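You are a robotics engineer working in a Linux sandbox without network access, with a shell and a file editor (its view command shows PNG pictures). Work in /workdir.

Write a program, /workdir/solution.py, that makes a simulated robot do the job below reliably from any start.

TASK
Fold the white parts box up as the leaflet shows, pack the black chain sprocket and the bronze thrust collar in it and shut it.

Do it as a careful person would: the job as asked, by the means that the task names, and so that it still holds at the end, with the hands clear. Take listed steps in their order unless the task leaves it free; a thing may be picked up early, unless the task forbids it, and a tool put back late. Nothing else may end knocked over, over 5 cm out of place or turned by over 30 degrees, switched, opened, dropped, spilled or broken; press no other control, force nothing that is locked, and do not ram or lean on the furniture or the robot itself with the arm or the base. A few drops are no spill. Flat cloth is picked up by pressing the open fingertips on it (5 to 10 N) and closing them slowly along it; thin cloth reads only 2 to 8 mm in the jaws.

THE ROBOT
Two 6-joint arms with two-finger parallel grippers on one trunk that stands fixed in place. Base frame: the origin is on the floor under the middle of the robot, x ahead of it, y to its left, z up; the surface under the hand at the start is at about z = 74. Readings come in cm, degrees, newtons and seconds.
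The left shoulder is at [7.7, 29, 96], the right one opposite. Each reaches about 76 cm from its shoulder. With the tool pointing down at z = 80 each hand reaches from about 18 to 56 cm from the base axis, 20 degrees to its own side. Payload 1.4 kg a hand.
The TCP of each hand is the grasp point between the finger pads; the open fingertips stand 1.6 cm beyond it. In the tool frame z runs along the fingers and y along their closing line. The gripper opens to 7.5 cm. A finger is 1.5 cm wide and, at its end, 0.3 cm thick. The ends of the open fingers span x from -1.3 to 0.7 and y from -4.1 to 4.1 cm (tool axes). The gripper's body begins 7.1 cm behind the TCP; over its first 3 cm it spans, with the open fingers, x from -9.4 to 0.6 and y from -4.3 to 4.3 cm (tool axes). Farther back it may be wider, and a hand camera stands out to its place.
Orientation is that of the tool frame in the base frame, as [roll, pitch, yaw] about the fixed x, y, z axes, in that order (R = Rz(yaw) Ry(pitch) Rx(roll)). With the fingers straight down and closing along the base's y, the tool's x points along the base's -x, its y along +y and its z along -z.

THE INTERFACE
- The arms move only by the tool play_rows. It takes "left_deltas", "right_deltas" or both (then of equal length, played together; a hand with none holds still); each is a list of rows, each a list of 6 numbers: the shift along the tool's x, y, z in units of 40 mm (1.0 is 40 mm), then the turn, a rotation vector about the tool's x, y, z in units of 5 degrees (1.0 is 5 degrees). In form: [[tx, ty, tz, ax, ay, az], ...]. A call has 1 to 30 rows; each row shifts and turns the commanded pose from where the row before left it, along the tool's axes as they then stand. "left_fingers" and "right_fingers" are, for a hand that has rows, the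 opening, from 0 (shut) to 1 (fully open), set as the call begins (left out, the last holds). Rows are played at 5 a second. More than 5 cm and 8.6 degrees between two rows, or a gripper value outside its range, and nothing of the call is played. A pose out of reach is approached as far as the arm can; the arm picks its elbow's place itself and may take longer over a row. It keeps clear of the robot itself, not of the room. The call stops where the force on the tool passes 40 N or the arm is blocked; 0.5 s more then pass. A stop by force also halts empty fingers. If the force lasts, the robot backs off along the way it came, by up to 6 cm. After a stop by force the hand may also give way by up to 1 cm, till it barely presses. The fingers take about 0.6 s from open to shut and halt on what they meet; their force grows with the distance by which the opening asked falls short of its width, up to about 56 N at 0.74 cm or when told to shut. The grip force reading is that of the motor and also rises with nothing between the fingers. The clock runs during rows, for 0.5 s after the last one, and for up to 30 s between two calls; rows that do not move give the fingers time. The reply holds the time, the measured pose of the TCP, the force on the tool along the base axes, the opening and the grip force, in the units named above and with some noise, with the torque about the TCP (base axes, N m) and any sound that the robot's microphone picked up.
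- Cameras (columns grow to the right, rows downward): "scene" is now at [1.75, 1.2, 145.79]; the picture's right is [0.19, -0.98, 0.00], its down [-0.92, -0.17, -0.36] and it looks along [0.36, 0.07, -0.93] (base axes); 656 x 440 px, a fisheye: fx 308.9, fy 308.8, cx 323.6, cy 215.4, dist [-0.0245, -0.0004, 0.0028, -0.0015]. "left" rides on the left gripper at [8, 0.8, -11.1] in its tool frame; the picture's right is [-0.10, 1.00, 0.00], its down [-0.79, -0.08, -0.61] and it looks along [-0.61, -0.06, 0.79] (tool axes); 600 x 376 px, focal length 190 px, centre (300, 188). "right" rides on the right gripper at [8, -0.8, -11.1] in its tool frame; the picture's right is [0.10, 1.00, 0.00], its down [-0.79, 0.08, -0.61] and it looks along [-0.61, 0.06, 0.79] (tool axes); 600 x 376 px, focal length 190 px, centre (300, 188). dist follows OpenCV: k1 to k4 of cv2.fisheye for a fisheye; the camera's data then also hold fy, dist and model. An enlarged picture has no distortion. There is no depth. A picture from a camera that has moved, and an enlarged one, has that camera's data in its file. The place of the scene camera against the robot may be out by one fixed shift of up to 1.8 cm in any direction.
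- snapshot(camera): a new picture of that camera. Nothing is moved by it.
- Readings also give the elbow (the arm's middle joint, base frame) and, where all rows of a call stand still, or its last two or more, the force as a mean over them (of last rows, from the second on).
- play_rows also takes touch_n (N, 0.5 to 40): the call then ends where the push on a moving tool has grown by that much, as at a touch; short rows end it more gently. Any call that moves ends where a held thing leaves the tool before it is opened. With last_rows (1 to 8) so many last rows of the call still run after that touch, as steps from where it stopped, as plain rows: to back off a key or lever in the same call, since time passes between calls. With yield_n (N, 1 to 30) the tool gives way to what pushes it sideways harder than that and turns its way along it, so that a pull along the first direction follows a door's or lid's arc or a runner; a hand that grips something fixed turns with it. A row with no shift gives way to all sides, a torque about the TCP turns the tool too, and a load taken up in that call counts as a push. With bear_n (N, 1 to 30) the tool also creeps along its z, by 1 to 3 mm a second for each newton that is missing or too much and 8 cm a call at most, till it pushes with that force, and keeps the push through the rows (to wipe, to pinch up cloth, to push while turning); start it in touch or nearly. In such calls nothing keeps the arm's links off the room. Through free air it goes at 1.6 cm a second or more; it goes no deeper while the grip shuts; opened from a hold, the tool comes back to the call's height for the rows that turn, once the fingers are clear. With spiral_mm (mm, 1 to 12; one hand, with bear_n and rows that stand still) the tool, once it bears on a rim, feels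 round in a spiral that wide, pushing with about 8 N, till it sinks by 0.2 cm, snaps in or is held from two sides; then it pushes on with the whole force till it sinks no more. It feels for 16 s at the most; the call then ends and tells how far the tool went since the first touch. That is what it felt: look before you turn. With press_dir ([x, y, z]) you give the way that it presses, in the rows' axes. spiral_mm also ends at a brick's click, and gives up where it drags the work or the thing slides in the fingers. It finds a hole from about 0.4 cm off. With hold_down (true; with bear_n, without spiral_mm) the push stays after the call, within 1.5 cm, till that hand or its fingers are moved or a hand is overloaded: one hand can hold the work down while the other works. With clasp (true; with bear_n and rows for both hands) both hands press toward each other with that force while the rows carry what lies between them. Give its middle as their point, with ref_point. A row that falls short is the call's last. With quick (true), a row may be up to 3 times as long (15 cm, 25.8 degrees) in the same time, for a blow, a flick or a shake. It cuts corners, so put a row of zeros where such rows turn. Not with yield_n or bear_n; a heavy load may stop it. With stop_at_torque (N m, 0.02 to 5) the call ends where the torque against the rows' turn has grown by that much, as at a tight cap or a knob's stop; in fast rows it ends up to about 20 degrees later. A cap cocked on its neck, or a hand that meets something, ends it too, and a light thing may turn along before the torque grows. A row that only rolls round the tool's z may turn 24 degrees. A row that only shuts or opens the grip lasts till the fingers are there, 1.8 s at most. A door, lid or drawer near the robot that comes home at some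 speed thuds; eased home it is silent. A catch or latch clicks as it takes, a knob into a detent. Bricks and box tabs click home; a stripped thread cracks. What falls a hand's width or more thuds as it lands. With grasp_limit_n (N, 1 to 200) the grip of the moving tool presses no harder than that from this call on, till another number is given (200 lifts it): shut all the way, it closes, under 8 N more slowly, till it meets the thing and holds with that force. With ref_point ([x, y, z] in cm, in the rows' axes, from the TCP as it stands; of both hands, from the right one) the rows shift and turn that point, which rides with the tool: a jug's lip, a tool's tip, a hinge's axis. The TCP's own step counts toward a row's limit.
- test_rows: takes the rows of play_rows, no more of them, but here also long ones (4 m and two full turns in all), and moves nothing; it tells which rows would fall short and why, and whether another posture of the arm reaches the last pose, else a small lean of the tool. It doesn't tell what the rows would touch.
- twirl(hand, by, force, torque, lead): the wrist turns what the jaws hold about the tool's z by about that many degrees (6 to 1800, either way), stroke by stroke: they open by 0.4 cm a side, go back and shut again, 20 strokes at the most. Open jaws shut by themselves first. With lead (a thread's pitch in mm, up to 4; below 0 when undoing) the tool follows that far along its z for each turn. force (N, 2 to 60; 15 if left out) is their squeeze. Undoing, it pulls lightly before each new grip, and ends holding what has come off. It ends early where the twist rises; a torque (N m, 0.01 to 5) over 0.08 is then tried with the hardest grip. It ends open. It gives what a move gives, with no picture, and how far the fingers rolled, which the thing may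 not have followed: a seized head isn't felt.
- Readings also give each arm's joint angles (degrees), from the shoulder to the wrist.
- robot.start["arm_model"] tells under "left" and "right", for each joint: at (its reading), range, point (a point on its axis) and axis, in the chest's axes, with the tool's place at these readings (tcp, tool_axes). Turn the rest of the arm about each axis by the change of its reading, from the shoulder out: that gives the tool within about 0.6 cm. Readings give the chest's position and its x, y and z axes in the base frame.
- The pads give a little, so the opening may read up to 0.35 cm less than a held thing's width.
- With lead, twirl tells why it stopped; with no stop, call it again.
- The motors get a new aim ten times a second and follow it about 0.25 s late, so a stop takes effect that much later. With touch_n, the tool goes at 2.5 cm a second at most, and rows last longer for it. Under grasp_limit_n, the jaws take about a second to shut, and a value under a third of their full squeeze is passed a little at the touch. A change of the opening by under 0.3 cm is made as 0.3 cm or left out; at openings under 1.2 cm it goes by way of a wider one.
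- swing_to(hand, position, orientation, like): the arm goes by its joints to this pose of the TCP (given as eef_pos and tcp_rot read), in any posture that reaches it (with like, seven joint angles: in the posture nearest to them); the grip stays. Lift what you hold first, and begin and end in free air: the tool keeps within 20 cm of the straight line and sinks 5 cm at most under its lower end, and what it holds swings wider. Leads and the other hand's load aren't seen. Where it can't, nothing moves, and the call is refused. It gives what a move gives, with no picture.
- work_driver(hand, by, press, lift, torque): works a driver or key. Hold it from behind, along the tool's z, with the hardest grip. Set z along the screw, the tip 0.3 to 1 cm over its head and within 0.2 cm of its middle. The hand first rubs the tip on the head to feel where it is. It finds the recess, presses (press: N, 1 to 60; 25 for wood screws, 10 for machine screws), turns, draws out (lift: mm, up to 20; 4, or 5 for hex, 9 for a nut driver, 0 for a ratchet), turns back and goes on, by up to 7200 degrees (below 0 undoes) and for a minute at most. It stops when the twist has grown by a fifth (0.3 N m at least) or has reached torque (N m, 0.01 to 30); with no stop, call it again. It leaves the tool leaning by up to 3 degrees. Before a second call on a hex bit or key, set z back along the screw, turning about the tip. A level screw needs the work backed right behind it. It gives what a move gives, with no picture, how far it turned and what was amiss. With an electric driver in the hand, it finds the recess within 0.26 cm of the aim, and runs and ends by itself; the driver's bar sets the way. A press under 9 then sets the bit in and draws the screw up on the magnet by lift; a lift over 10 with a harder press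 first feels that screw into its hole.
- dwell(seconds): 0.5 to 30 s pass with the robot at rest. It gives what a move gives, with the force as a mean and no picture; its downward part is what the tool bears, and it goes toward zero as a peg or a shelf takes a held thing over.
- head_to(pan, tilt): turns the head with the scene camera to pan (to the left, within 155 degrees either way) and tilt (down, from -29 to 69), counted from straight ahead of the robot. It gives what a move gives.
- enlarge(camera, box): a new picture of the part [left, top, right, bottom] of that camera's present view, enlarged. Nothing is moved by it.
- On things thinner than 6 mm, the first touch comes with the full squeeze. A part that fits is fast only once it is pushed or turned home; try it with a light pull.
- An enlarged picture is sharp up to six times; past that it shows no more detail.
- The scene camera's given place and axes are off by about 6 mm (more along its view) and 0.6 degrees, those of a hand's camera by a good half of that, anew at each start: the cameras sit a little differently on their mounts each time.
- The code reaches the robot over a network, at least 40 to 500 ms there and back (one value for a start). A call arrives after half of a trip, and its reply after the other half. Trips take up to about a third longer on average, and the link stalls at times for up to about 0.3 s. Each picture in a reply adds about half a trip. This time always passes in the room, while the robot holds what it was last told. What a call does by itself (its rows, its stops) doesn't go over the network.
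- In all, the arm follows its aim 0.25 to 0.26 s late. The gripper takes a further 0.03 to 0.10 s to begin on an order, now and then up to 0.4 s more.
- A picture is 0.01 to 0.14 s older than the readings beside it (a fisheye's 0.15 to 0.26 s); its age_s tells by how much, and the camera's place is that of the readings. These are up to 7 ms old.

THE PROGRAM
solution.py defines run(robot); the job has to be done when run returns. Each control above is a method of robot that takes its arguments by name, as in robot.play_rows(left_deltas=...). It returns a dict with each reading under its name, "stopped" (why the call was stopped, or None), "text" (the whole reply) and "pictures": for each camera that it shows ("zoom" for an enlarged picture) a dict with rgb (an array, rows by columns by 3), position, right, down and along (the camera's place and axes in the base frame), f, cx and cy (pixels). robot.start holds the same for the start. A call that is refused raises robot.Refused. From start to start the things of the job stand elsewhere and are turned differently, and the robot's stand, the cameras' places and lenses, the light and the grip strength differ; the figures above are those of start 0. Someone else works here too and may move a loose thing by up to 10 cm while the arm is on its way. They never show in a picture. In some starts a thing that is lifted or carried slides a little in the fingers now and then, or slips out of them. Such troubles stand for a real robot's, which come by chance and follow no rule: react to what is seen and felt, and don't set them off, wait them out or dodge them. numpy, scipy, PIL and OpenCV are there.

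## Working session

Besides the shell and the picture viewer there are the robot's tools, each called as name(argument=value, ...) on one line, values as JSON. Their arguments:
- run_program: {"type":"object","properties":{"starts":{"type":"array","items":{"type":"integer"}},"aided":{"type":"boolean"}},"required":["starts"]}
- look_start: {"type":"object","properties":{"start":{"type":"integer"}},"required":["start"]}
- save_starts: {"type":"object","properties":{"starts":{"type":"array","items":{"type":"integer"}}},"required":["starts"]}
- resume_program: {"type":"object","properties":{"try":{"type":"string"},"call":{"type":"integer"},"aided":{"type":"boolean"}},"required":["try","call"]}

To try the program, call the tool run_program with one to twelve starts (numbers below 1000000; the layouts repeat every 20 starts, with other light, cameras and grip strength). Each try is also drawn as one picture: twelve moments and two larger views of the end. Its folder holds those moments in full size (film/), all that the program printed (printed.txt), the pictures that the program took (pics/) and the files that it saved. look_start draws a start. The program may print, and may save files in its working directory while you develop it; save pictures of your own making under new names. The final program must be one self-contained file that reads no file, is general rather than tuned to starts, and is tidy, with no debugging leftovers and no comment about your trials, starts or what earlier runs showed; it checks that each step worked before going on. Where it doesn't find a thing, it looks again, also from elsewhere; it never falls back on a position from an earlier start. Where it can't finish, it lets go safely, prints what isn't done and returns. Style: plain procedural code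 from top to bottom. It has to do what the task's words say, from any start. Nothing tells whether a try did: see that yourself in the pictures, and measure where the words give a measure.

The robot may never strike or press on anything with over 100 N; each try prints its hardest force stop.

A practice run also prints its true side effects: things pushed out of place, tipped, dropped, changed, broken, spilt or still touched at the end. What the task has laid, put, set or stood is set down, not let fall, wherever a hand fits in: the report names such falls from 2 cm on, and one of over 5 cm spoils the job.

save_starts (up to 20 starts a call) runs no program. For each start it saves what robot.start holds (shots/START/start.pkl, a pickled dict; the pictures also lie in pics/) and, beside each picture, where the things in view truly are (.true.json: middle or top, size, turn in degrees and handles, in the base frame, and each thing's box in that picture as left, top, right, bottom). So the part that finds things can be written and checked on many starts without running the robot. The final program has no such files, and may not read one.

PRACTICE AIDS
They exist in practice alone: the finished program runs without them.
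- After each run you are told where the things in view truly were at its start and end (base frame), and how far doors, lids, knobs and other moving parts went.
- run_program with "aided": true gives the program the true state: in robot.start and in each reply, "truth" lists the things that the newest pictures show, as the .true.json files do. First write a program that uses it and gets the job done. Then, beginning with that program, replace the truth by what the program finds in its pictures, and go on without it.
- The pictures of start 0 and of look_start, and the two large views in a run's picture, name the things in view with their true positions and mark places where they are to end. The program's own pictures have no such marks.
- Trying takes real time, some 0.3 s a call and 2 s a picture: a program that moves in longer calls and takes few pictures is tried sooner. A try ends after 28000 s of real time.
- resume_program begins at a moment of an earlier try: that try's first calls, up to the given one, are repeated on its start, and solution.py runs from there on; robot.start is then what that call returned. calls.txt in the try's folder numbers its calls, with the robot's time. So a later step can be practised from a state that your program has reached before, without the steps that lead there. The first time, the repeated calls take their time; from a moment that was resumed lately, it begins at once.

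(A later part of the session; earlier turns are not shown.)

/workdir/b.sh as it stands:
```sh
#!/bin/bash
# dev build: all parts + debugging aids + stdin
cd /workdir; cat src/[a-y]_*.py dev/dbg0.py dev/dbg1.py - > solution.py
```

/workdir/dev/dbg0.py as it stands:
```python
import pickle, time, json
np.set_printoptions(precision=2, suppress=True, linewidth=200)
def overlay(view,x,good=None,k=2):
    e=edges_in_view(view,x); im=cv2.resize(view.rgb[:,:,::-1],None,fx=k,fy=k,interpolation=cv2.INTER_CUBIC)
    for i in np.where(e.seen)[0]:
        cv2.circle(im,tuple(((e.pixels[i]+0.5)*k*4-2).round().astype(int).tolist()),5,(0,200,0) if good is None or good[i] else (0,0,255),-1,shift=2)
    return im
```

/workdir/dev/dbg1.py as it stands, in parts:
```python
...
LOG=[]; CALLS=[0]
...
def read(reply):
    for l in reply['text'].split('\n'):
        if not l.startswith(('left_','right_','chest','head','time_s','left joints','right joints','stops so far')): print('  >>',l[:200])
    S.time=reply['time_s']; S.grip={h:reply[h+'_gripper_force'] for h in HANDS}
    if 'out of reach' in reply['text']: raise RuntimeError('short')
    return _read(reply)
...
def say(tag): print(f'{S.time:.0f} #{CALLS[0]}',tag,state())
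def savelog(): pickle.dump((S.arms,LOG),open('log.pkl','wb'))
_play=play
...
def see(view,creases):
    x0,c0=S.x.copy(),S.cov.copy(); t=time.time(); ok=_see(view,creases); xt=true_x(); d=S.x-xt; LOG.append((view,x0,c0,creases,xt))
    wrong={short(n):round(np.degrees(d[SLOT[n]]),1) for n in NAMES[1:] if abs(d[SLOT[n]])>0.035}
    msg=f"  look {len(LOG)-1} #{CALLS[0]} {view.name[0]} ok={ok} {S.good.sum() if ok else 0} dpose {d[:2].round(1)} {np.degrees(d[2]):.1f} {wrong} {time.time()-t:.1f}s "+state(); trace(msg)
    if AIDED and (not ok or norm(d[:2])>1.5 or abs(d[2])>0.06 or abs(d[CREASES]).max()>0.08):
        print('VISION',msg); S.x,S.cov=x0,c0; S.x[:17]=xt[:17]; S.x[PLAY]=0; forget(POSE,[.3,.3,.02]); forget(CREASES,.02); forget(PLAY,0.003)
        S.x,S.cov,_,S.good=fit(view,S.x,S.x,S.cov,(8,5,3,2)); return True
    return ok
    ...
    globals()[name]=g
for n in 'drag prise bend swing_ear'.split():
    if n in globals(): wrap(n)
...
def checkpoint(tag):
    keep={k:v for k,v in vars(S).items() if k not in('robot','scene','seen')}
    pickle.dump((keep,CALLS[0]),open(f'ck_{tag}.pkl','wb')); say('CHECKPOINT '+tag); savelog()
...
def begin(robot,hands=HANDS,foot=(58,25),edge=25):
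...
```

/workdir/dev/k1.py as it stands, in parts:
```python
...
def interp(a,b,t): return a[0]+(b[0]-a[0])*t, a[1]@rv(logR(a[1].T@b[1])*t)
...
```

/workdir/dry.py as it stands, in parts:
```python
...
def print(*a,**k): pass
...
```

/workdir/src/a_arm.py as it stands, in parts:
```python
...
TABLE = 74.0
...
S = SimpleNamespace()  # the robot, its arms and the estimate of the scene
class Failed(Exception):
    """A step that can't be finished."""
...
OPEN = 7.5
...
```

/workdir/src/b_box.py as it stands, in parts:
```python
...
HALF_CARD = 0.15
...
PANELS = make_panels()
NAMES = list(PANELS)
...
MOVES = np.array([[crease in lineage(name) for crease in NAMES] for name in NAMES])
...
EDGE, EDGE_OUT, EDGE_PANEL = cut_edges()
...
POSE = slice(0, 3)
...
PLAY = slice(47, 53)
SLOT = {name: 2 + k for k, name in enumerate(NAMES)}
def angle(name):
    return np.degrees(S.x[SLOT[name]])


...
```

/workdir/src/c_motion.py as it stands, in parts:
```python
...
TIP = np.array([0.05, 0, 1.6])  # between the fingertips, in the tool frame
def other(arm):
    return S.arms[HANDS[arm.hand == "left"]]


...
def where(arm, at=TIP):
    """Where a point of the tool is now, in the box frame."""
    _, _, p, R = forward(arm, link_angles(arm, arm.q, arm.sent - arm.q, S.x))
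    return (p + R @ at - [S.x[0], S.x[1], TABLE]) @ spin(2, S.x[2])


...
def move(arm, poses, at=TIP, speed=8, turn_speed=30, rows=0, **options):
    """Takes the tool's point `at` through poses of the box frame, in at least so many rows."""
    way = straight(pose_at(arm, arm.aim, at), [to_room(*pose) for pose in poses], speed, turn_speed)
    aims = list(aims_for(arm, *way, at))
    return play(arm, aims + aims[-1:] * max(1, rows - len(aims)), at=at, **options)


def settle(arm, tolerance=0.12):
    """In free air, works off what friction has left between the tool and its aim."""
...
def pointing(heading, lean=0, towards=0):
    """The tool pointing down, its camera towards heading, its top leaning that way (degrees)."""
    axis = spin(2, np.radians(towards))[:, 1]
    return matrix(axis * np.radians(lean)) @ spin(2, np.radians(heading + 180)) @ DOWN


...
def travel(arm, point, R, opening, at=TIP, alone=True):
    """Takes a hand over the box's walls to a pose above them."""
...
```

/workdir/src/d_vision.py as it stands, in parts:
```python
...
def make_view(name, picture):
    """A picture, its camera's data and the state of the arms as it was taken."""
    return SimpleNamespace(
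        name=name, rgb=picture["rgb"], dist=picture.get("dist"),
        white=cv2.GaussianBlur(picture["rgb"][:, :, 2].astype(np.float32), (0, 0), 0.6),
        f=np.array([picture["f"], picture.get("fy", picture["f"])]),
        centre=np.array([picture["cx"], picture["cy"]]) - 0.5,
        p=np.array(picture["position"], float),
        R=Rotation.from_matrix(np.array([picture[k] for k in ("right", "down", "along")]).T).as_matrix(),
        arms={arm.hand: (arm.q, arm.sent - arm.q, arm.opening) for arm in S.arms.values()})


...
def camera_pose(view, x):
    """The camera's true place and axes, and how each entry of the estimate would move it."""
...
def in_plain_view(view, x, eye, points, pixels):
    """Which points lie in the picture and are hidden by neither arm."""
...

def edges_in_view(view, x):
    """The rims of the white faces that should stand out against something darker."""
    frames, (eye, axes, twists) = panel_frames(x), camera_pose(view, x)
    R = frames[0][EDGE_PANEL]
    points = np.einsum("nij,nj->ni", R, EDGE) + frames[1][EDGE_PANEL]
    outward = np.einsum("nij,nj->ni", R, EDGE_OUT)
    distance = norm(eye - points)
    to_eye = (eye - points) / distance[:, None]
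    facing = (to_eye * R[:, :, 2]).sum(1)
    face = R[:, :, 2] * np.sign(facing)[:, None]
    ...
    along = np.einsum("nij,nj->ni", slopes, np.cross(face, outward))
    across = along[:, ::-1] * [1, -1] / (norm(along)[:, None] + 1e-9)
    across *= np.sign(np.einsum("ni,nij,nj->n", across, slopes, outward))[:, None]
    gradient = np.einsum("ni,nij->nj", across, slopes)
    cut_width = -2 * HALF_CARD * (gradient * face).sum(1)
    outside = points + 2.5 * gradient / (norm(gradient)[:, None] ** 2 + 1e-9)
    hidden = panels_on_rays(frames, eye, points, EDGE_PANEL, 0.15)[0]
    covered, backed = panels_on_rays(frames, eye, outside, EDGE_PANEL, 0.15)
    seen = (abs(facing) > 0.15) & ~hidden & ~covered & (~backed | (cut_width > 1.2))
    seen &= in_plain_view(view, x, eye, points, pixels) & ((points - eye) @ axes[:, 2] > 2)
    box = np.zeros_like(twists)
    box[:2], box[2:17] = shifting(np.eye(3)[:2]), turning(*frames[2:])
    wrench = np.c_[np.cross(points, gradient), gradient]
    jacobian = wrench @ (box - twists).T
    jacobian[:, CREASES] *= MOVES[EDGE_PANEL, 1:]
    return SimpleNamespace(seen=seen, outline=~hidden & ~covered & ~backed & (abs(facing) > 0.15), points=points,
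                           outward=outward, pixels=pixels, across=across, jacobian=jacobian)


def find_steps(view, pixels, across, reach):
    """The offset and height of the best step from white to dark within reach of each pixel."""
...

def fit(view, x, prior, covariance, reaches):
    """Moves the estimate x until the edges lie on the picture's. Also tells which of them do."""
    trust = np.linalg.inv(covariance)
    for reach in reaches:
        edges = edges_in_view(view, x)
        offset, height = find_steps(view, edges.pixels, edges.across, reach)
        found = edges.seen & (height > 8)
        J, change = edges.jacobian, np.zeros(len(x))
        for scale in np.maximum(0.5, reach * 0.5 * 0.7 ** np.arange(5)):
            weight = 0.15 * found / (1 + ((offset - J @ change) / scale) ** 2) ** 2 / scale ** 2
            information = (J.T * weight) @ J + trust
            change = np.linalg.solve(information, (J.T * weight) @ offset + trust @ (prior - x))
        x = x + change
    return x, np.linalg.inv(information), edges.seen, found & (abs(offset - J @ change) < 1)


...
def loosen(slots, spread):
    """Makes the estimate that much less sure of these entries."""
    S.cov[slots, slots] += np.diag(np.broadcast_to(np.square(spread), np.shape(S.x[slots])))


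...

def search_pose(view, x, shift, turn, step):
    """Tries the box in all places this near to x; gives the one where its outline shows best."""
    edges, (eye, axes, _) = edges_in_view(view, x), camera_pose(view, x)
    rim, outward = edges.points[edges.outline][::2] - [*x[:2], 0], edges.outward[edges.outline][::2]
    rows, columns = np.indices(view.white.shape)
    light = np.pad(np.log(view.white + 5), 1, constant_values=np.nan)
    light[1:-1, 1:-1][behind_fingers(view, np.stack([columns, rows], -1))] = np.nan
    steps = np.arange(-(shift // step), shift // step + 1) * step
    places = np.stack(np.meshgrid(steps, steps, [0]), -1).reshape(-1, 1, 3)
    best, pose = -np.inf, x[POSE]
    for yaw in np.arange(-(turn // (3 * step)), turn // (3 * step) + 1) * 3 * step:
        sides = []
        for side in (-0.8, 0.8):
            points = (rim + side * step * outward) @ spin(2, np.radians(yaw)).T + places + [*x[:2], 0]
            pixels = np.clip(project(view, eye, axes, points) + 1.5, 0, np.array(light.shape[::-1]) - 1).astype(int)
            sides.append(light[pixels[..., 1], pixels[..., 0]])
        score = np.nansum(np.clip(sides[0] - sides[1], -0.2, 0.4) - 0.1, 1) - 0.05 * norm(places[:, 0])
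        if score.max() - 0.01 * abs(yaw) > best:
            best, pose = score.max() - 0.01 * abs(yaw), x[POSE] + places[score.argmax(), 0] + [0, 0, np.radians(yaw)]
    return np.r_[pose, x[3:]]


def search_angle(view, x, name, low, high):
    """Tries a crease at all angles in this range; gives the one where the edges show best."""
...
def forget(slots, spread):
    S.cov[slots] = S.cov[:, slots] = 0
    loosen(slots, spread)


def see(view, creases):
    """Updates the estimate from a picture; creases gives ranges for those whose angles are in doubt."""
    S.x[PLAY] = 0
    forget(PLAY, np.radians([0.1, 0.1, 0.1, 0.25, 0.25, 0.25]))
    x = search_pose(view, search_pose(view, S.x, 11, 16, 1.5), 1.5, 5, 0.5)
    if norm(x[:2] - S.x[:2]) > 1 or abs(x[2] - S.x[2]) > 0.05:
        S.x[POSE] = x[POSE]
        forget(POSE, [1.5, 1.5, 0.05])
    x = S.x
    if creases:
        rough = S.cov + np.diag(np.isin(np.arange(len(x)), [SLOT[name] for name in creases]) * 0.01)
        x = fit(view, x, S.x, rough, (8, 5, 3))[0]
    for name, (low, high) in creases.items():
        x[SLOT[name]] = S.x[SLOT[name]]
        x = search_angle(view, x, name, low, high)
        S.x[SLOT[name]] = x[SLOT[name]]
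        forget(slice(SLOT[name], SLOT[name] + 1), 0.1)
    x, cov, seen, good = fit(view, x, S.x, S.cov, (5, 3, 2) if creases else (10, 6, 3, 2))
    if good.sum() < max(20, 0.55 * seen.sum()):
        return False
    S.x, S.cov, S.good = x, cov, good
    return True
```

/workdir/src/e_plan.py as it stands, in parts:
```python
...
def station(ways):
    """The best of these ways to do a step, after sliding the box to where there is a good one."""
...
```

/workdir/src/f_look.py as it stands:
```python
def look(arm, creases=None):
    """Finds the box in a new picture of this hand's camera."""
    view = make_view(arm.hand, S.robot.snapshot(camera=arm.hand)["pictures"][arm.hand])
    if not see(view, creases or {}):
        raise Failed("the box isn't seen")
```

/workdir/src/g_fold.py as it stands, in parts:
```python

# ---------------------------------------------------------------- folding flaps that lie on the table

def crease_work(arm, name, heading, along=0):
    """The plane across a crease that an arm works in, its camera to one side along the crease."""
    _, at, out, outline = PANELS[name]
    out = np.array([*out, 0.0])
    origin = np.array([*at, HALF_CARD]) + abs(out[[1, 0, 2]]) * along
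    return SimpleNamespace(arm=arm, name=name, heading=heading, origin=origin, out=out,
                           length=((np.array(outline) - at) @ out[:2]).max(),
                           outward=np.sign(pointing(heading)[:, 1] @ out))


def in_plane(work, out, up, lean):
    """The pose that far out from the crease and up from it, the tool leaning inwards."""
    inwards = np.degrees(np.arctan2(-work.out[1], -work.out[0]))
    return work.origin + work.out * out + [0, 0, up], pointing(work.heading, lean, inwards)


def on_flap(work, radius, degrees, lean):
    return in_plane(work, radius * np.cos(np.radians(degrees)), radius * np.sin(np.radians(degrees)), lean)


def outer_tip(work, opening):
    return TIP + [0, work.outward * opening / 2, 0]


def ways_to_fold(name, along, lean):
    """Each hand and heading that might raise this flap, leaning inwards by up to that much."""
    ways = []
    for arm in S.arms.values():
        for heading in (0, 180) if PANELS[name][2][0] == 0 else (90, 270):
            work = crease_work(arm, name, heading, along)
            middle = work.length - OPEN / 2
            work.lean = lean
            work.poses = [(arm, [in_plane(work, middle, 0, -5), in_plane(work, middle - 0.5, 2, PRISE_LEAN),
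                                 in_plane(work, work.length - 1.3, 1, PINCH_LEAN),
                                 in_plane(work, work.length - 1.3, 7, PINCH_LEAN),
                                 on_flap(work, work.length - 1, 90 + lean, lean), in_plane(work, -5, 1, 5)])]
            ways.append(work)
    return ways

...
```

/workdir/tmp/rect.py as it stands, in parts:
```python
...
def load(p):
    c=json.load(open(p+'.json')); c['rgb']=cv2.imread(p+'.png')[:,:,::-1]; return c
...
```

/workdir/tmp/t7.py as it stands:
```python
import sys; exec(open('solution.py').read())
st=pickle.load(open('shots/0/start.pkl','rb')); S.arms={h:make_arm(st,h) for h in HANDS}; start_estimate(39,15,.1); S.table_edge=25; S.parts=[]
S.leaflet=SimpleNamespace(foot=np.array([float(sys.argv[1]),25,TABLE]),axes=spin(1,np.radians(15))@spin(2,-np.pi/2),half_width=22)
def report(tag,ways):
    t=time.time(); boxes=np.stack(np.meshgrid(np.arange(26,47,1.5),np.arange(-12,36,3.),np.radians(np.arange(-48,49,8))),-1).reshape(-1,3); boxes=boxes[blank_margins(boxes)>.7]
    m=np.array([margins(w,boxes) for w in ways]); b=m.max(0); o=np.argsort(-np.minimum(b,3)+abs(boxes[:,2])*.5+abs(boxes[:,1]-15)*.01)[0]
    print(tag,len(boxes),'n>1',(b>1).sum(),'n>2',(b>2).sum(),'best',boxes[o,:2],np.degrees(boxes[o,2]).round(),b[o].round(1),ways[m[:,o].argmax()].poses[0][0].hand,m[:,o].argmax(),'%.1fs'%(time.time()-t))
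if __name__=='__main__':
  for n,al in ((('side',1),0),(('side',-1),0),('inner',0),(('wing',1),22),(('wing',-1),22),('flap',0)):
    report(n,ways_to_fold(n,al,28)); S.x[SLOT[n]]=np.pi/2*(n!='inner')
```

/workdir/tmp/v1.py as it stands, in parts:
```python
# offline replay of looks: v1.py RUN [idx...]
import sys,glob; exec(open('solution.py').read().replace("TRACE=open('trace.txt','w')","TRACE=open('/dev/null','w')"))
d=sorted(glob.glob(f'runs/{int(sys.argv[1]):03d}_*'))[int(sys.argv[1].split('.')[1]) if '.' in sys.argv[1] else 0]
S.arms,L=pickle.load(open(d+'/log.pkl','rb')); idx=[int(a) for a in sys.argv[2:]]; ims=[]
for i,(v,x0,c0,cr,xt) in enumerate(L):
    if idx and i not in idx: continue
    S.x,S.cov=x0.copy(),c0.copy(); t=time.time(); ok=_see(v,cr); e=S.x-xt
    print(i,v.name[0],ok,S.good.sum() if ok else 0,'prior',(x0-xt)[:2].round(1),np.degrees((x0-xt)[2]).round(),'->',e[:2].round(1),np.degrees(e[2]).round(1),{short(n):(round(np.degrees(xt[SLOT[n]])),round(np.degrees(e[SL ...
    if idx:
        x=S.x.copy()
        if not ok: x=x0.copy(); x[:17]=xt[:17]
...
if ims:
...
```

View /workdir/tmp/a.png

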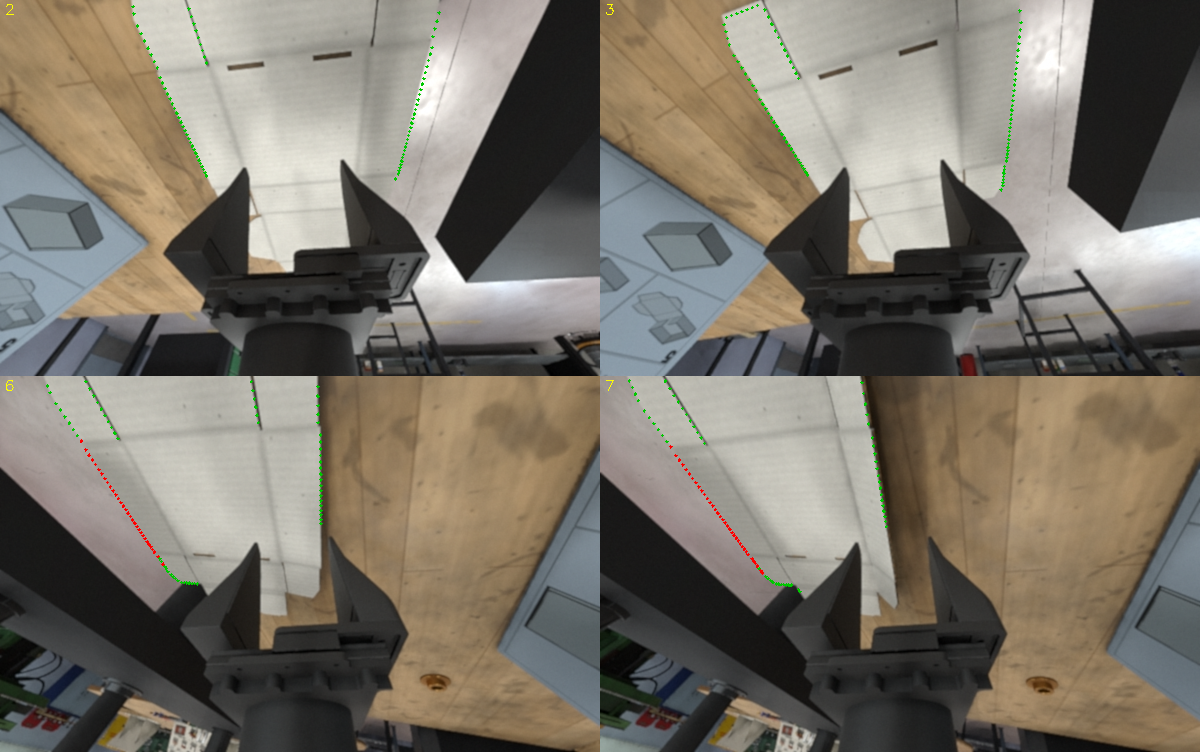

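```bash
cd /workdir; python3 - <<'E'
s=open('src/d_vision.py').read()
s=s.replace('white=cv2.GaussianBlur(picture["rgb"][:, :, 2].astype(np.float32), (0, 0), 0.6)','white=cv2.GaussianBlur(picture["rgb"].min(2).astype(np.float32), (0, 0), 0.6)')
s=s.replace('def edges_in_view(view, x):\n    """The rims of the white faces that should stand out against something darker."""','def edges_in_view(view, x, doubtful=()):\n    """The rims of the white faces that should stand out, but for those that doubtful creases move."""')
s=s.replace('''    seen = (abs(facing) > 0.15) & ~hidden & ~covered & (~backed | (cut_width > 1.2))
    seen &= in_plain_view(view, x, eye, points, pixels) & ((points - eye) @ axes[:, 2] > 2)
''','''    on_table = eye[0] + to_eye[:, 0] * (eye[2] - TABLE) / -np.maximum(to_eye[:, 2], 0.01) > S.table_edge + 0.5
    clear = (abs(facing) > 0.15) & ~hidden & ~covered & ~MOVES[:, [NAMES.index(n) for n in doubtful]].any(1)[EDGE_PANEL]
    outline = clear & ~backed & on_table
    seen = (outline | clear & backed & (cut_width > 1.2)) & ((points - eye) @ axes[:, 2] > 2)
    seen &= in_plain_view(view, x, eye, points, pixels)
''')
s=s.replace('''    return SimpleNamespace(seen=seen, outline=~hidden & ~covered & ~backed & (abs(facing) > 0.15), points=points,
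                           outward=outward, pixels=pixels, across=across, jacobian=jacobian)''','''    return SimpleNamespace(seen=seen, outline=outline, points=points, outward=outward, pixels=pixels,
                           across=across, jacobian=jacobian)''')
s=s.replace('def fit(view, x, prior, covariance, reaches):','def fit(view, x, prior, covariance, reaches, doubtful=()):')
s=s.replace('''        edges = edges_in_view(view, x)
        offset, height = find_steps(view, edges.pixels, edges.across, reach)''','''        edges = edges_in_view(view, x, doubtful)
        offset, height = find_steps(view, edges.pixels, edges.across, reach)''')
s=s.replace('def search_pose(view, x, shift, turn, step):','def search_pose(view, x, shift, turn, step, doubtful=()):')
s=s.replace('    edges, (eye, axes, _) = edges_in_view(view, x), camera_pose(view, x)\n    rim,','    edges, (eye, axes, _) = edges_in_view(view, x, doubtful), camera_pose(view, x)\n    rim,')
i=s.index('def see(view, creases):')
s=s[:i]+'''def see(view, creases):
    """Updates the estimate from a picture; creases gives ranges for those whose angles are in doubt."""
    S.x[PLAY] = 0
    forget(PLAY, np.radians([0.1, 0.1, 0.1, 0.25, 0.25, 0.25]))
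    x, prior = S.x.copy(), S.x.copy()
    if S.cov[0, 0] > 0.5:
        x = search_pose(view, x, min(3, 2 * S.cov[0, 0] ** 0.5), 100 * S.cov[2, 2] ** 0.5, 0.5, creases)
    x = fit(view, x, prior, S.cov, (9, 5, 3), creases)[0]
    for name, (low, high) in creases.items():
        x = search_angle(view, x, name, low, high)
        prior[SLOT[name]] = x[SLOT[name]]
        forget(slice(SLOT[name], SLOT[name] + 1), 0.1)
    x, cov, seen, good = fit(view, x, prior, S.cov, (4, 3, 2))
    if good.sum() < max(20, 0.6 * seen.sum()):
        return False
    S.x, S.cov, S.good, S.share = x, cov, good, good.sum() / seen.sum()
    return True
'''
open('src/d_vision.py','w').write(s)
s=open('dev/dbg1.py').read()
s=s.replace("LOG.append((view,x0,c0,creases,xt))","LOG.append((view,x0.copy(),c0.copy(),creases,xt))").replace("{S.good.sum() if ok else 0} dpose","{S.good.sum() if ok else 0}/{S.share if ok else 0:.2f} dpose").replace("round(np.degrees(d[SLOT[n]]),1) for n in NAMES[1:] if abs(d[SLOT[n]])>0.035}","round(float(np.degrees(d[SLOT[n]])),1) for n in NAMES[1:] if abs(d[SLOT[n]])>0.035}")
s=s.replace("pickle.dump((S.arms,LOG),open('log.pkl','wb'))","pickle.dump((S.arms,LOG,S.table_edge),open('log.pkl','wb'))").replace("'drag prise bend swing_ear'","'drag sweep swing_ear'")
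s=s.replace("S.x,S.cov,_,S.good=fit(view,S.x,S.x,S.cov,(8,5,3,2)); return True","S.x,S.cov,_,S.good=fit(view,S.x,S.x,S.cov,(8,5,3,2)); S.share=0; return True")
s=s.replace("    if 'out of reach' in reply['text']: raise RuntimeError('short')","    if 'out of reach' in reply['text'] or reply['stopped']: raise RuntimeError('short')")
open('dev/dbg1.py','w').write(s)
s=open('tmp/v1.py').read()
s=s.replace("S.arms,L=pickle.load(open(d+'/log.pkl','rb'))","S.arms,L,S.table_edge=pickle.load(open(d+'/log.pkl','rb'))")
open('tmp/v1.py','w').write(s)
s=open('src/g_fold.py').read(); open('tmp/old_fold.py','w').write(s)
open('src/g_fold.py','w').write('''

# ---------------------------------------------------------------- folding flaps that lie on the table

def arc(start, end, step=5.5):
    return np.linspace(start, end, int(abs(end - start) / step) + 2)


def springs_back_to(degrees):
    """About where a crease comes to rest after being bent that far."""
    return max(0.61 * degrees - 11, min(degrees, 7))


def fork_pose(work, inside, lean, opening, up=0):
    """The pose with the inner fingertip that far inside the crease, leaning inwards over it."""
    along = work.out * np.cos(np.radians(lean)) + [0, 0, np.sin(np.radians(lean))]
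    inwards = np.degrees(np.arctan2(-work.out[1], -work.out[0]))
    point = work.origin - inside * work.out + [0, 0, 2 * HALF_CARD + up] + along * opening / 2
    return point, pointing(work.heading, lean, inwards)


def ways_to_fold(name, along):
    """Each hand and heading that might work across this flap's crease."""
    _, at, out, outline = PANELS[name]
    ways, out = [], np.array([*out, 0.0])
    for arm in S.arms.values():
        for heading in (90, 270) if out[0] else (0, 180):
            work = SimpleNamespace(arm=arm, name=name, heading=heading, out=out,
                                   origin=np.array([*at, 0]) + abs(out[[1, 0, 2]]) * along,
                                   length=((np.array(outline) - at) @ out[:2]).max(),
                                   inner=np.array([0, -np.sign(pointing(heading)[:, 1] @ out) / 2, 0]))
            poses = [(1.3, -7, 7.5, 0), (1.3, -5, 7.5, 10), (1.3, MOST_LEAN, 6.5, 0), (4.2, 35, 2, 0)]
            work.poses = [(arm, [fork_pose(work, *pose) for pose in poses])]
            ways.append(work)
    return ways


MOST_LEAN = 42


def plan_sweep(work, inside, lean, top):
    """Flap angle, lean and opening while the outer finger takes the flap towards the angle top.

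    The flap's edge doesn't slide on the pad until it stands steeply against it, so a low flap
    gets only as far as the hand can lean."""
    angles = arc(min(angle(work.name), top - 5), top, 2)
    turn = np.exp(1j * np.radians(angles))
    edge = inside + (work.length - 1j * HALF_CARD) * turn - 1j * HALF_CARD
    height = (edge[0] * np.exp(-1j * np.radians(lean))).imag
    leans = np.maximum.accumulate(np.degrees(np.angle(edge) - np.arcsin(np.clip(height / abs(edge), -1, 1))))
    stuck = (leans > MOST_LEAN) & (angles < MOST_LEAN + 58)
    leans = np.clip(np.maximum(leans, np.minimum(angles - 80, 35)), lean, np.interp(angles, [110, 135], [MOST_LEAN, 35]))
    across = np.exp(-1j * np.radians(leans))
    by_tip = (inside * turn.imag + HALF_CARD * (1 + turn.real)) / np.maximum((turn * across).imag, 0.1)
    openings = np.where(angles < 90 + leans, (edge * across).real, by_tip)
    return np.c_[angles, leans, openings][:stuck.argmax() if stuck.any() else None]


def follow(work, inside, steps, squeeze, **options):
    """Takes the fork through steps of plan_sweep, closing or opening it little by little."""
    bands = np.cumsum(abs(np.diff(steps[:, 2], prepend=steps[0, 2])))
    for part in np.array_split(steps, int(bands[-1] / 1.1) + 1):
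        part = part[::-1][::3][::-1]
        opening, at = part[-1, 2], TIP + work.inner * part[:, 2].mean()
        poses = [fork_pose(work, inside, lean, gap - part[:, 2].mean()) for _, lean, gap in part]
        move(work.arm, poses, at, turn_speed=35, rows=3, opening=opening - squeeze(part[-1]), **options)


def sweep(work, top):
    """Pins the blank with one fingertip and takes a flap up and over with the other."""
    arm, start, inner = work.arm, angle(work.name), TIP + work.inner * OPEN
    lean = np.interp(start, [0, 15], [-5, 0])
    inside = min(4.2, OPEN - 0.55 - work.length * np.cos(np.radians(start)))
    move(arm, [fork_pose(work, inside, lean, 0, up) for up in (6, 1)], inner, opening=OPEN)
    settle(arm)
    move(arm, [fork_pose(work, inside, lean, 0)], inner, speed=3, force=[0, 0, -8], rows=3)
    move(arm, [fork_pose(work, inside, lean, 0)], inner, force=[0, 0, -22], rows=2)
    if start < 20:
        move(arm, [fork_pose(work, inside, lean, -0.5)], inner, rows=4, opening=work.length - 1, grasp_limit_n=10)
        inside = arm.opening - work.length * np.cos(np.radians(start))
        move(arm, [fork_pose(work, inside, 4, 0)], TIP + work.inner * arm.opening, turn_speed=10)
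    steps = plan_sweep(work, inside, max(lean, -2.5), top)
    steps = steps[steps[:, 1] >= 4 * (start < 20)]
    follow(work, inside, steps, lambda step: 0.45 if step[0] < step[1] + 65 else 0.1, grasp_limit_n=10 if start < 35 else 18)
    reached, rest = steps[-1, 0], springs_back_to(steps[-1, 0])
    follow(work, inside, steps[steps[:, 0] > rest - 5][::-1], lambda step: -0.1, force=[0, 0, -12])
    move(arm, [fork_pose(work, inside, 5, 0)], inner, opening=OPEN, force=[0, 0, -2], rows=3, speed=12)
    move(arm, [fork_pose(work, inside, 0, 0, 6)], inner, force=[0, 0, 0])
    S.x[SLOT[work.name]] = np.radians(max(rest, start))
    loosen(POSE, [0.75, 0.75, 0.03])
    return reached


def fold_flap(name, goal, along=0):
    """Raises a flap off the table and overbends it until it stays at about the goal."""
    ways, top, reached = ways_to_fold(name, along), (goal + 11) / 0.61, 0
    for _ in range(12):
        work = station(ways)
        travel(work.arm, *fork_pose(work, 2, -3, OPEN, 10), OPEN)
        look(work.arm, {name: (0, min(angle(name) + 25, 110))} if reached else None)
        if angle(name) > goal - 4:
            return
        if reached > top - 1:
            top = min(top + (goal - angle(name)) / 0.61, 172)
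        reached = sweep(work, top)
    raise Failed(f"the {name} won't stay up")
''')
s=open('tmp/t7.py').read().replace('ways_to_fold(n,al,28)','ways_to_fold(n,al)').replace("S.table_edge=25","S.table_edge=float(sys.argv[2])")
s+='''
  w=ways_to_fold(('side',1),0)[0]
  for a in (0,7,28,47,60,80):
    S.x[SLOT[w.name]]=np.radians(a); ins=min(4.2,OPEN-.55-w.length*np.cos(np.radians(a))); p=plan_sweep(w,ins,max(np.interp(a,[0,15],[-5,0]),-2.5),158); print(a,round(ins,1),*[tuple(r.round(1).tolist()) for r in p[::-1][::9][::-1]])
'''
open('tmp/t7.py','w').write(s)
E
./b.sh <<'E'
def run(robot):
    begin(robot); checkpoint('cal')
    try:
        fold_flap(('side',1),85); checkpoint('s1')
        fold_flap(('side',-1),85); checkpoint('s2')
    finally: savelog()
E
python3 tmp/t7.py 62 25; python3 tmp/t7.py 48 17 | head -6
```

```text
('side', 1) 1041 n>1 642 n>2 551 best [32. 15.] 0.0 5.8 left 0 0.5s
('side', -1) 1085 n>1 478 n>2 305 best [36.5 18. ] 0.0 3.0 left 0 0.2s
inner 1133 n>1 619 n>2 523 best [35. 15.] 0.0 3.9 left 1 0.2s
('wing', 1) 1133 n>1 789 n>2 677 best [36.5 15. ] 0.0 5.4 left 0 0.3s
('wing', -1) 1240 n>1 392 n>2 222 best [36.5 15. ] 0.0 3.6 left 0 0.2s
flap 1320 n>1 779 n>2 694 best [32. 15.] 0.0 4.7 left 1 0.2s
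0 1.4 (0.0, -2.5, 7.0) (17.8, 11.7, 6.9) (35.6, 26.0, 6.7) (53.3, 40.8, 6.4)
7 1.5 (7.0, -2.5, 6.9) (24.9, 11.6, 6.8) (42.8, 25.9, 6.6) (60.6, 40.6, 6.3)
28 2.1 (33.9, 4.2, 6.9) (51.6, 16.6, 6.6) (69.4, 29.1, 6.1) (87.1, 41.9, 5.4)
47 3.2 (51.0, 2.2, 6.9) (68.8, 11.5, 6.2) (86.6, 19.9, 5.3) (104.5, 26.9, 4.1) (122.3, 35.0, 2.9) (140.2, 35.0, 2.2) (158.0, 35.0, 1.4)
60 4.2 (69.8, 3.8, 6.6) (87.4, 9.2, 5.4) (105.1, 25.1, 4.8) (122.7, 35.0, 3.7) (140.4, 35.0, 2.8) (158.0, 35.0, 1.9)
80 4.2 (87.8, 7.8, 5.2) (105.4, 25.3, 4.8) (122.9, 35.0, 3.7) (140.4, 35.0, 2.8) (158.0, 35.0, 1.9)
('side', 1) 68 n>1 55 n>2 27 best [ 30.5 -12. ] 0.0 4.4 right 3 0.3s
('side', -1) 204 n>1 43 n>2 31 best [36.5 15. ] 8.0 3.1 left 0 0.1s
inner 287 n>1 170 n>2 125 best [33.5 15. ] 0.0 4.5 left 1 0.2s
('wing', 1) 287 n>1 196 n>2 123 best [30.5 15. ] 0.0 3.0 left 1 0.1s
('wing', -1) 458 n>1 183 n>2 103 best [29. 15.] -16.0 3.2 left 1 0.2s
flap 607 n>1 308 n>2 224 best [33.5 15. ] 0.0 5.2 left 1 0.2s
```

```bash
cd /workdir; python3 - <<'E'
s=open('src/g_fold.py').read()
s=s.replace("    return np.c_[angles, leans, openings][:stuck","    stuck |= (edge * across).real < 0.2\n    return np.c_[angles, leans, openings][:stuck")
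open('src/g_fold.py','w').write(s)
E
./b.sh <<'E'
def run(robot):
    begin(robot,foot=(65,25)); checkpoint('cal')
    try:
        fold_flap(('side',1),85); checkpoint('s1')
        fold_flap(('side',-1),85); checkpoint('s2')
    finally: savelog()
E

```

```text
(no output)
```

run_program(starts=[0], aided=true)

```text
start 0: the program crashed; ended at 136 s after 84 calls; force stops 1, the hardest at 40 N; side effects: order box is still touched; picture: runs/032_start0/film.png
truly, at the start (base frame, cm): white parts box middle [39.0, 14.9, 74.1], turned 6.0 degrees; black chain sprocket middle [40.5, -20.7, 74.8], turned -58.0 degrees; white parts box inside top [39.0, 15.1, 74.3], turned 6.0 degrees; bronze thrust collar middle [61.5, -8.5, 74.8], turned -108.0 degrees; white parts box left side middle [28.7, 13.7, 74.1], turned to -0.0 degrees (shut 90.0, open 0.0); white parts box inner wall middle [40.9, -1.6, 74.1], turned to -0.0 degrees (shut 90.0, open 0.0); white parts box left front ear middle [29.8, 3.5, 74.1], turned to -0.0 degrees (shut 90.0, open 0.0); white parts box wall top middle [40.5, 1.5, 74.1], turned to -0.0 degrees (shut 90.0, open 0.0); white parts box left back ear middle [27.6, 23.9, 74.1], turned to 0.0 degrees (shut 90.0, open 0.0); white parts box front wall middle [40.2, 4.5, 74.1], turned to -0.0 degrees (shut 90.0, open 0.0); white parts box back wall middle [37.9, 25.3, 74.1], turned to -0.0 degrees (shut 90.0, open 0.0); white parts box right side middle [49.4, 16.0, 74.1], turned to -0.0 degrees (shut 90.0, open 0.0); white parts box right front ear middle [50.5, 5.8, 74.1], turned to -0.0 degrees (shut 90.0, open 0.0); white parts box left lid wing middle [27.5, 34.4, 74.1], turned to 0.0 degrees (shut 90.0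, open 0.0); white parts box right back ear middle [48.2, 26.2, 74.1], turned to 0.0 degrees (shut 90.0, open 0.0); white parts box lid middle [36.8, 35.1, 74.1], turned to 0.0 degrees (shut 90.0, open 0.0)
truly, at the end (base frame, cm): white parts box middle [36.8, 14.8, 74.1], turned 4.0 degrees; black chain sprocket middle [40.5, -20.7, 74.8], turned -58.0 degrees; white parts box inside top [36.8, 15.0, 74.3], turned 4.0 degrees; bronze thrust collar middle [61.5, -8.5, 74.8], turned -108.0 degrees; white parts box right side middle [46.6, 15.4, 75.9], turned to 38.8 degrees (shut 90.0, open 0.0); white parts box right front ear middle [47.2, 5.2, 75.9], turned to 0.1 degrees (shut 90.0, open 0.0); white parts box right back ear middle [45.9, 25.7, 75.9], turned to 0.0 degrees (shut 90.0, open 0.0); white parts box front wall middle [37.5, 4.4, 74.2], turned to 0.0 degrees (shut 90.0, open 0.0); white parts box back wall middle [36.1, 25.2, 74.2], turned to 0.0 degrees (shut 90.0, open 0.0); white parts box wall top middle [37.7, 1.3, 74.2], turned to -0.0 degrees (shut 90.0, open 0.0); white parts box inner wall middle [37.9, -1.7, 74.2], turned to -0.0 degrees (shut 90.0, open 0.0); white parts box left side middle [26.4, 14.1, 74.2], turned to 0.0 degrees (shut 90.0, open 0.0); white parts box right lid wing middle [44.7, 36.0, 74.2], turned to 0.0 degrees (shut 90.0, open 0.0); white parts box left front ear middle [27.1, 3.9, 74.2], turned to 0.0 degrees (shut 90.0, open 0.0); white parts box left back ear middle [25.7, 24.3, 74.2], turned to 0.1 degrees (shut 90.0, open 0.0); white parts box lid middle [35.4, 35.1, 74.2], turned to -0.0 degrees (shut 90.0, open 0.0)
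truly, parts that move: white parts box left side turns from 90 (shut) to 0 (open) degrees: -0 at the start, -0 to -0 on the way, 0 at the end; white parts box inner wall turns from 90 (shut) to 0 (open) degrees: -0 at the start, -0 to -0 on the way, -0 at the end; white parts box left front ear turns from 90 (shut) to 0 (open) degrees: -0 at the start, -0 to -0 on the way, 0 at the end; white parts box wall top turns from 90 (shut) to 0 (open) degrees: -0 at the start, -0 to -0 on the way, -0 at the end; white parts box left back ear turns from 90 (shut) to 0 (open) degrees: 0 at the start, 0 to 0.1 on the way, 0.1 at the end; white parts box front wall turns from 90 (shut) to 0 (open) degrees: -0 at the start, -0 to 0.1 on the way, 0 at the end; white parts box back wall turns from 90 (shut) to 0 (open) degrees: -0 at the start, -0 to 0.1 on the way, 0 at the end; white parts box right side turns from 90 (shut) to 0 (open) degrees: -0 at the start, -0 to 77.5 on the way, 38.8 at the end
mount 46 71 [ 0.27  0.45 -0.23] [-0.14 -0.49 -0.38] [ 0.89 -2.64  1.4  -1.57  1.72  0.23]
mount 74 76 [-0.14  0.1   0.04] [-0.55 -0.17  1.28] [ 0.73 -2.56  2.06 -1.65  1.28  3.68]
46 #24 CHECKPOINT cal  B[39.0, 14.9, 74.1],6,0
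68 #36 sweep s+ l 157.4 s+=9 B[38.9, 14.9, 74.2],6,0
VISION   look 1 #38 l ok=True 67/1.00 dpose [0.1 0. ] -0.3 {'s+': -5.8} 0.4s s+=9 B[38.9, 14.9, 74.2],6,0
89 #51 sweep s+ l 157.4 s+=25 B[38.4, 14.8, 74.2],5,0
107 #63 sweep s+ l 157.4 s+=36 B[38.2, 14.8, 74.2],5,0
128 #78 sweep s+ l 157.4 s+=39 B[36.8, 14.8, 74.2],4,0
VISION   look 4 #80 l ok=False 0/0.00 dpose [ 1.3 -0.1] 0.9 {'s+': 8.9} 0.4s s+=39 B[36.8, 14.8, 74.2],4,0
  >> stopped in row 3 (left hand): the force on the tool passed its limit at 40 N (the readings are from after the stop); the commanded pose is now the measured one
Traceback (most recent call last):
  File "solution.py", line 932, in run
    fold_flap(('side',1),85); checkpoint('s1')
    ~~~~~~~~~^^^^^^^^^^^^^^^
  File "solution.py", line 831, in fold_flap
    reached = sweep(work, top)
  File "solution.py", line 902, in g
    r=f(*a,**k); say(name+' '+' '.join(short(x.name) + ' '+x.arm.hand[0] if hasattr(x,'name') and hasattr(x,'arm') else str(np.round(x,1)) for x in a if hasattr(x,'name') or isinstance(x,(int,float,np.ndarray)))); return r
  File "solution.py", line 802, in sweep
    move(arm, [fork_pose(work, inside, lean, 0)], inner, speed=3, force=[0, 0, -8], rows=3)
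    ~~~~^^^^^^^^^^^^^^^^^^^^^^^^^^^^^^^^^^^^^^^^^^^^^^^^^^^^^^^^^^^^^^^^^^^^^^^^^^^^^^^^^^^
  File "solution.py", line 316, in move
    return play(arm, aims + aims[-1:] * max(1, rows - len(aims)), at=at, **options)
  File "solution.py", line 884, in play
    r=_play(arm,aims,**k); f=sys._getframe(1)
  File "solution.py", line 306, in play
    reply = read(S.robot.play_rows(**{arm.hand + "_deltas": rows[k:k + 30]}, **options))
  File "solution.py", line 856, in read
    if 'out of reach' in reply['text'] or reply['stopped']: raise RuntimeError('short')
                                                            ^^^^^^^^^^^^^^^^^^^^^^^^^^^
RuntimeError: short
```

```bash
cd /workdir; cut -c1-150 runs/032_start0/trace.txt | sed -n '13,$p'
```

```text
#25 travel:7 l [ 9.4 -0.  10.1] d [ 0.2 -0.4  0.1] F [-7.  4. -0.] op 7.49 g 0   B[39.0, 14.9, 74.1],6,0
  look 0 #26 l ok=True 42/0.60 dpose [0. 0.] 0.1 {} 0.1s  B[39.0, 14.9, 74.1],6,0
#27 sweep:5 l [ 6.2 -0.   1.3] d [ 0.3 -0.   0.3] F [ 0. -1.  2.] op 7.49 g 0   B[39.0, 14.9, 74.1],6,0
#28 settle:10 l [10. -0.  1.] d [0.  0.  0.1] F [-7.  4.  1.] op 7.49 g 0   B[39.0, 14.9, 74.1],6,0
#29 sweep:7 l [ 6.2 -0.   0.3] d [-0.1  0.   0.6] F [-2.  2. 14.] op 7.49 g 0   B[39.0, 14.9, 74.1],6,0
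#30 sweep:8 l [ 6.2 -0.   0.3] d [-0.1 -0.1  0.3] F [-6.  1. 27.] op 7.42 g 0   B[39.0, 14.9, 74.1],6,0
#31 sweep:10 l [ 6.  -0.   0.3] d [ 0.4 -0.1  0.2] F [ 0.  1. 22.] op 6.59 g 8   B[39.2, 14.9, 74.1],6,0
#32 sweep:12 l [ 6.6 -0.   0.3] d [0.2 0.1 0.3] F [ 3. -1. 20.] op 6.34 g 12  s+=8 B[39.1, 14.9, 74.1],6,0
#33 follow:7 l [6.5 0.  0.2] d [-0.2  0.7  0.1] F [ 3. -1. 17.] op 5.72 g 0  s+=9 B[38.9, 14.9, 74.1],6,0
#34 follow:7 l [ 6.7 -0.   0.3] d [0.4 0.1 0.4] F [-5.  2. 14.] op 6.59 g 0  s+=9 B[38.9, 14.9, 74.1],6,0
#35 sweep:18 l [ 6.6 -0.   0.3] d [0.4 0.  0.4] F [-5.  2.  4.] op 7.49 g 0  s+=9 B[38.9, 14.9, 74.1],6,0
#36 sweep:19 l [ 6.6 -0.   6.3] d [-0.1  0.1 -0.5] F [-6.  3. -2.] op 7.49 g 0  s+=9 B[38.9, 14.9, 74.2],6,0
#37 travel:7 l [ 9.4 -0.  10.1] d [-0.1  0.2 -0.4] F [-1.  0. -3.] op 7.49 g 0  s+=9 B[38.9, 14.9, 74.2],6,0
  look 1 #38 l ok=True 67/1.00 dpose [0.1 0. ] -0.3 {'s+': -5.8} 0.4s s+=9 B[38.9, 14.9, 74.2],6,0
#39 sweep:5 l [ 6.2 -0.   1.3] d [ 0.2 -0.1  0.3] F [ 1. -1.  2.] op 7.49 g 0  s+=9 B[38.9, 14.9, 74.2],6,0
#40 settle:10 l [ 9.9 -0.   1.2] d [-0.3  0.3 -0.1] F [-2.  2.  1.] op 7.49 g 0  s+=9 B[38.9, 14.9, 74.2],6,0
#41 settle:10 l [ 9.9 -0.   1.2] d [ 0.   0.  -0.1] F [-2.  2. -2.] op 7.49 g 0  s+=9 B[38.9, 14.9, 74.2],6,0
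#42 settle:10 l [ 9.9 -0.   1.2] d [ 0.1 -0.  -0.2] F [ 6. -3. -1.] op 7.49 g 0  s+=9 B[38.9, 14.9, 74.2],6,0
#43 settle:10 l [ 9.9 -0.   1.2] d [-0.2  0.1 -0.1] F [-1.  1. -2.] op 7.49 g 0  s+=9 B[38.9, 14.9, 74.2],6,0
#44 sweep:7 l [ 6.2 -0.   0.3] d [ 0.3 -0.1  0.3] F [ 2. -1. 13.] op 7.49 g 0  s+=9 B[38.9, 14.9, 74.1],6,0
#45 sweep:8 l [ 6.2 -0.   0.3] d [ 0.2 -0.1  0.1] F [ 1. -1. 25.] op 7.49 g 0  s+=9 B[38.9, 14.9, 74.1],6,0
#46 sweep:10 l [ 5.9 -0.   0.3] d [ 0.2 -0.2  0.2] F [ 2. -2. 22.] op 6.77 g 9  s+=9 B[38.9, 14.9, 74.1],6,0
#47 sweep:12 l [ 6.3 -0.   0.3] d [ 0.  -0.1  0.3] F [ 3. -2. 21.] op 6.73 g 7  s+=16 B[38.9, 14.9, 74.1],6,0
#48 follow:7 l [6.2 0.  0.2] d [-0.1  0.5 -0.1] F [ 2. -0. 19.] op 5.40 g 5  s+=55 B[38.5, 14.8, 74.1],6,0
#49 follow:7 l [ 6.5 -0.   0.3] d [ 0.6 -0.2  0.3] F [-4.  2. 13.] op 6.80 g 0  s+=25 B[38.5, 14.8, 74.1],6,0
#50 sweep:18 l [ 6.3 -0.   0.3] d [ 0.6 -0.2  0.4] F [-6.  2.  4.] op 7.49 g 0  s+=25 B[38.4, 14.8, 74.1],5,0
#51 sweep:19 l [ 6.3 -0.   6.3] d [-0.1  0.1 -0.6] F [-3.  1. -2.] op 7.49 g 0  s+=25 B[38.4, 14.8, 74.2],5,0
#52 travel:7 l [ 9.4 -0.  10.1] d [ 0.   0.2 -0.2] F [-1. -1. -2.] op 7.49 g 0  s+=25 B[38.4, 14.8, 74.2],5,0
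  look 2 #53 l ok=True 53/1.00 dpose [-0.  0.] 0.3 {'s+': -3.5} 0.4s s+=25 B[38.4, 14.8, 74.2],5,0
#54 sweep:5 l [ 5.9 -0.   1.3] d [ 0.2 -0.1  0.2] F [ 1. -0.  3.] op 7.49 g 0  s+=25 B[38.4, 14.8, 74.2],5,0
#55 settle:10 l [ 9.6 -0.   1.3] d [-0.1  0.   0.1] F [-0.  1.  1.] op 7.49 g 0  s+=25 B[38.4, 14.8, 74.2],5,0
#56 settle:10 l [ 9.6 -0.   1.3] d [-0. -0. -0.] F [-1. -2.  1.] op 7.49 g 0  s+=25 B[38.4, 14.8, 74.2],5,0
#57 sweep:7 l [ 5.9 -0.   0.3] d [ 0.1 -0.1  0.3] F [ 2. -2. 14.] op 7.49 g 0  s+=25 B[38.4, 14.8, 74.1],5,0
#58 sweep:8 l [ 5.9 -0.   0.3] d [ 0.1 -0.   0.2] F [-1. -1. 26.] op 7.49 g 0  s+=25 B[38.4, 14.8, 74.1],5,0
#59 follow:7 l [ 5.8 -0.   0.3] d [-0.2  0.2  0.2] F [ 1. -1. 20.] op 6.26 g 4  s+=53 B[38.4, 14.8, 74.1],5,0
#60 follow:7 l [5.7 0.  0.2] d [-0.3  0.6 -0.2] F [-0.  0. 25.] op 5.29 g 0  s+=78 B[38.2, 14.8, 74.1],5,0
#61 follow:7 l [ 6.1 -0.   0.3] d [ 0.5 -0.1  0.3] F [-4.  2. 13.] op 6.98 g 0  s+=36 B[38.2, 14.8, 74.1],5,0
#62 sweep:18 l [ 5.9 -0.   0.3] d [ 0.5 -0.1  0.3] F [-5.  2.  4.] op 7.49 g 0  s+=36 B[38.2, 14.8, 74.1],5,0
#63 sweep:19 l [ 5.9 -0.   6.3] d [-0.2  0.2 -0.6] F [-1. -0. -2.] op 7.49 g 0  s+=36 B[38.2, 14.8, 74.2],5,0
#64 travel:7 l [ 9.4 -0.  10.1] d [-0.2  0.1 -0.4] F [-6.  1. -1.] op 7.49 g 0  s+=36 B[38.2, 14.8, 74.2],5,0
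  look 3 #65 l ok=True 45/1.00 dpose [-0.1 -0.1] -0.1 {'s+': -3.2} 0.3s s+=36 B[38.2, 14.8, 74.2],5,0
#66 sweep:5 l [ 5.3 -0.   1.3] d [ 0.2 -0.   0.2] F [1. 0. 1.] op 7.49 g 0  s+=36 B[38.2, 14.8, 74.2],5,0
#67 settle:10 l [ 9.1 -0.   1.3] d [0.1 0.  0.1] F [0. 0. 2.] op 7.49 g 0  s+=36 B[38.2, 14.8, 74.2],5,0
#68 settle:10 l [ 9.1 -0.   1.3] d [-0.4  0.3 -0.2] F [-6.  4.  0.] op 7.49 g 0  s+=36 B[38.2, 14.8, 74.2],5,0
#69 settle:10 l [ 9.1 -0.   1.3] d [-0.1  0.  -0.3] F [-0.  1. -2.] op 7.49 g 0  s+=36 B[38.2, 14.8, 74.2],5,0
#70 settle:10 l [ 9.1 -0.   1.3] d [-0.1  0.1 -0.2] F [-2.  0. -2.] op 7.49 g 0  s+=36 B[38.2, 14.8, 74.2],5,0
#71 sweep:7 l [ 5.3 -0.   0.3] d [ 0.3 -0.2  0.3] F [ 2. -1. 13.] op 7.49 g 0  s+=36 B[38.2, 14.8, 74.1],5,0
#72 sweep:8 l [ 5.3 -0.   0.3] d [ 0.3 -0.2  0.2] F [ 1.  0. 26.] op 7.49 g 0  s+=36 B[38.2, 14.8, 74.1],5,0
#73 follow:7 l [ 5.1 -0.   0.2] d [ 0.3 -0.   0.2] F [ 2. -1. 20.] op 5.83 g 4  s+=63 B[38.1, 14.8, 74.1],5,0
#74 follow:7 l [5.1 0.  0.1] d [ 0.7  0.4 -0. ] F [ 3. -1. 22.] op 4.43 g 7  s+=76 B[37.0, 14.8, 74.1],4,0
#75 follow:7 l [ 5.5 -0.   0.4] d [ 1.1 -0.1  0.4] F [-3.  2. 12.] op 6.08 g 0  s+=39 B[37.0, 14.7, 74.1],4,0
#76 follow:7 l [ 5.5 -0.   0.3] d [ 1.3 -0.4  0.3] F [-3.  1. 13.] op 6.88 g 0  s+=39 B[37.0, 14.7, 74.1],4,0
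#77 sweep:18 l [ 5.3 -0.   0.3] d [ 1.  -0.4  0.4] F [-4.  2.  2.] op 7.45 g 0  s+=39 B[36.8, 14.8, 74.1],4,0
#78 sweep:19 l [ 5.3 -0.   6.3] d [-0.1  0.2 -0.3] F [-1.  0. -2.] op 7.45 g 0  s+=39 B[36.8, 14.8, 74.2],4,0
#79 travel:7 l [ 9.4 -0.  10.1] d [0.1 0.1 0.3] F [-8.  4. -0.] op 7.45 g 0  s+=39 B[36.8, 14.8, 74.2],4,0
  look 4 #80 l ok=False 0/0.00 dpose [ 1.3 -0.1] 0.9 {'s+': 8.9} 0.4s s+=39 B[36.8, 14.8, 74.2],4,0
#81 sweep:5 l [ 5.  -0.   1.3] d [ 0.2 -0.1  0.1] F [1. 1. 2.] op 7.45 g 0  s+=39 B[36.8, 14.8, 74.2],4,0
#82 settle:10 l [ 8.8 -0.   1.3] d [-0.1  0.3 -0.1] F [-6.  3.  2.] op 7.45 g 0  s+=39 B[36.8, 14.8, 74.2],4,0
#83 settle:10 l [ 8.8 -0.   1.3] d [ 0.   0.1 -0. ] F [-4.  4.  1.] op 7.45 g 0  s+=39 B[36.8, 14.8, 74.2],4,0
```

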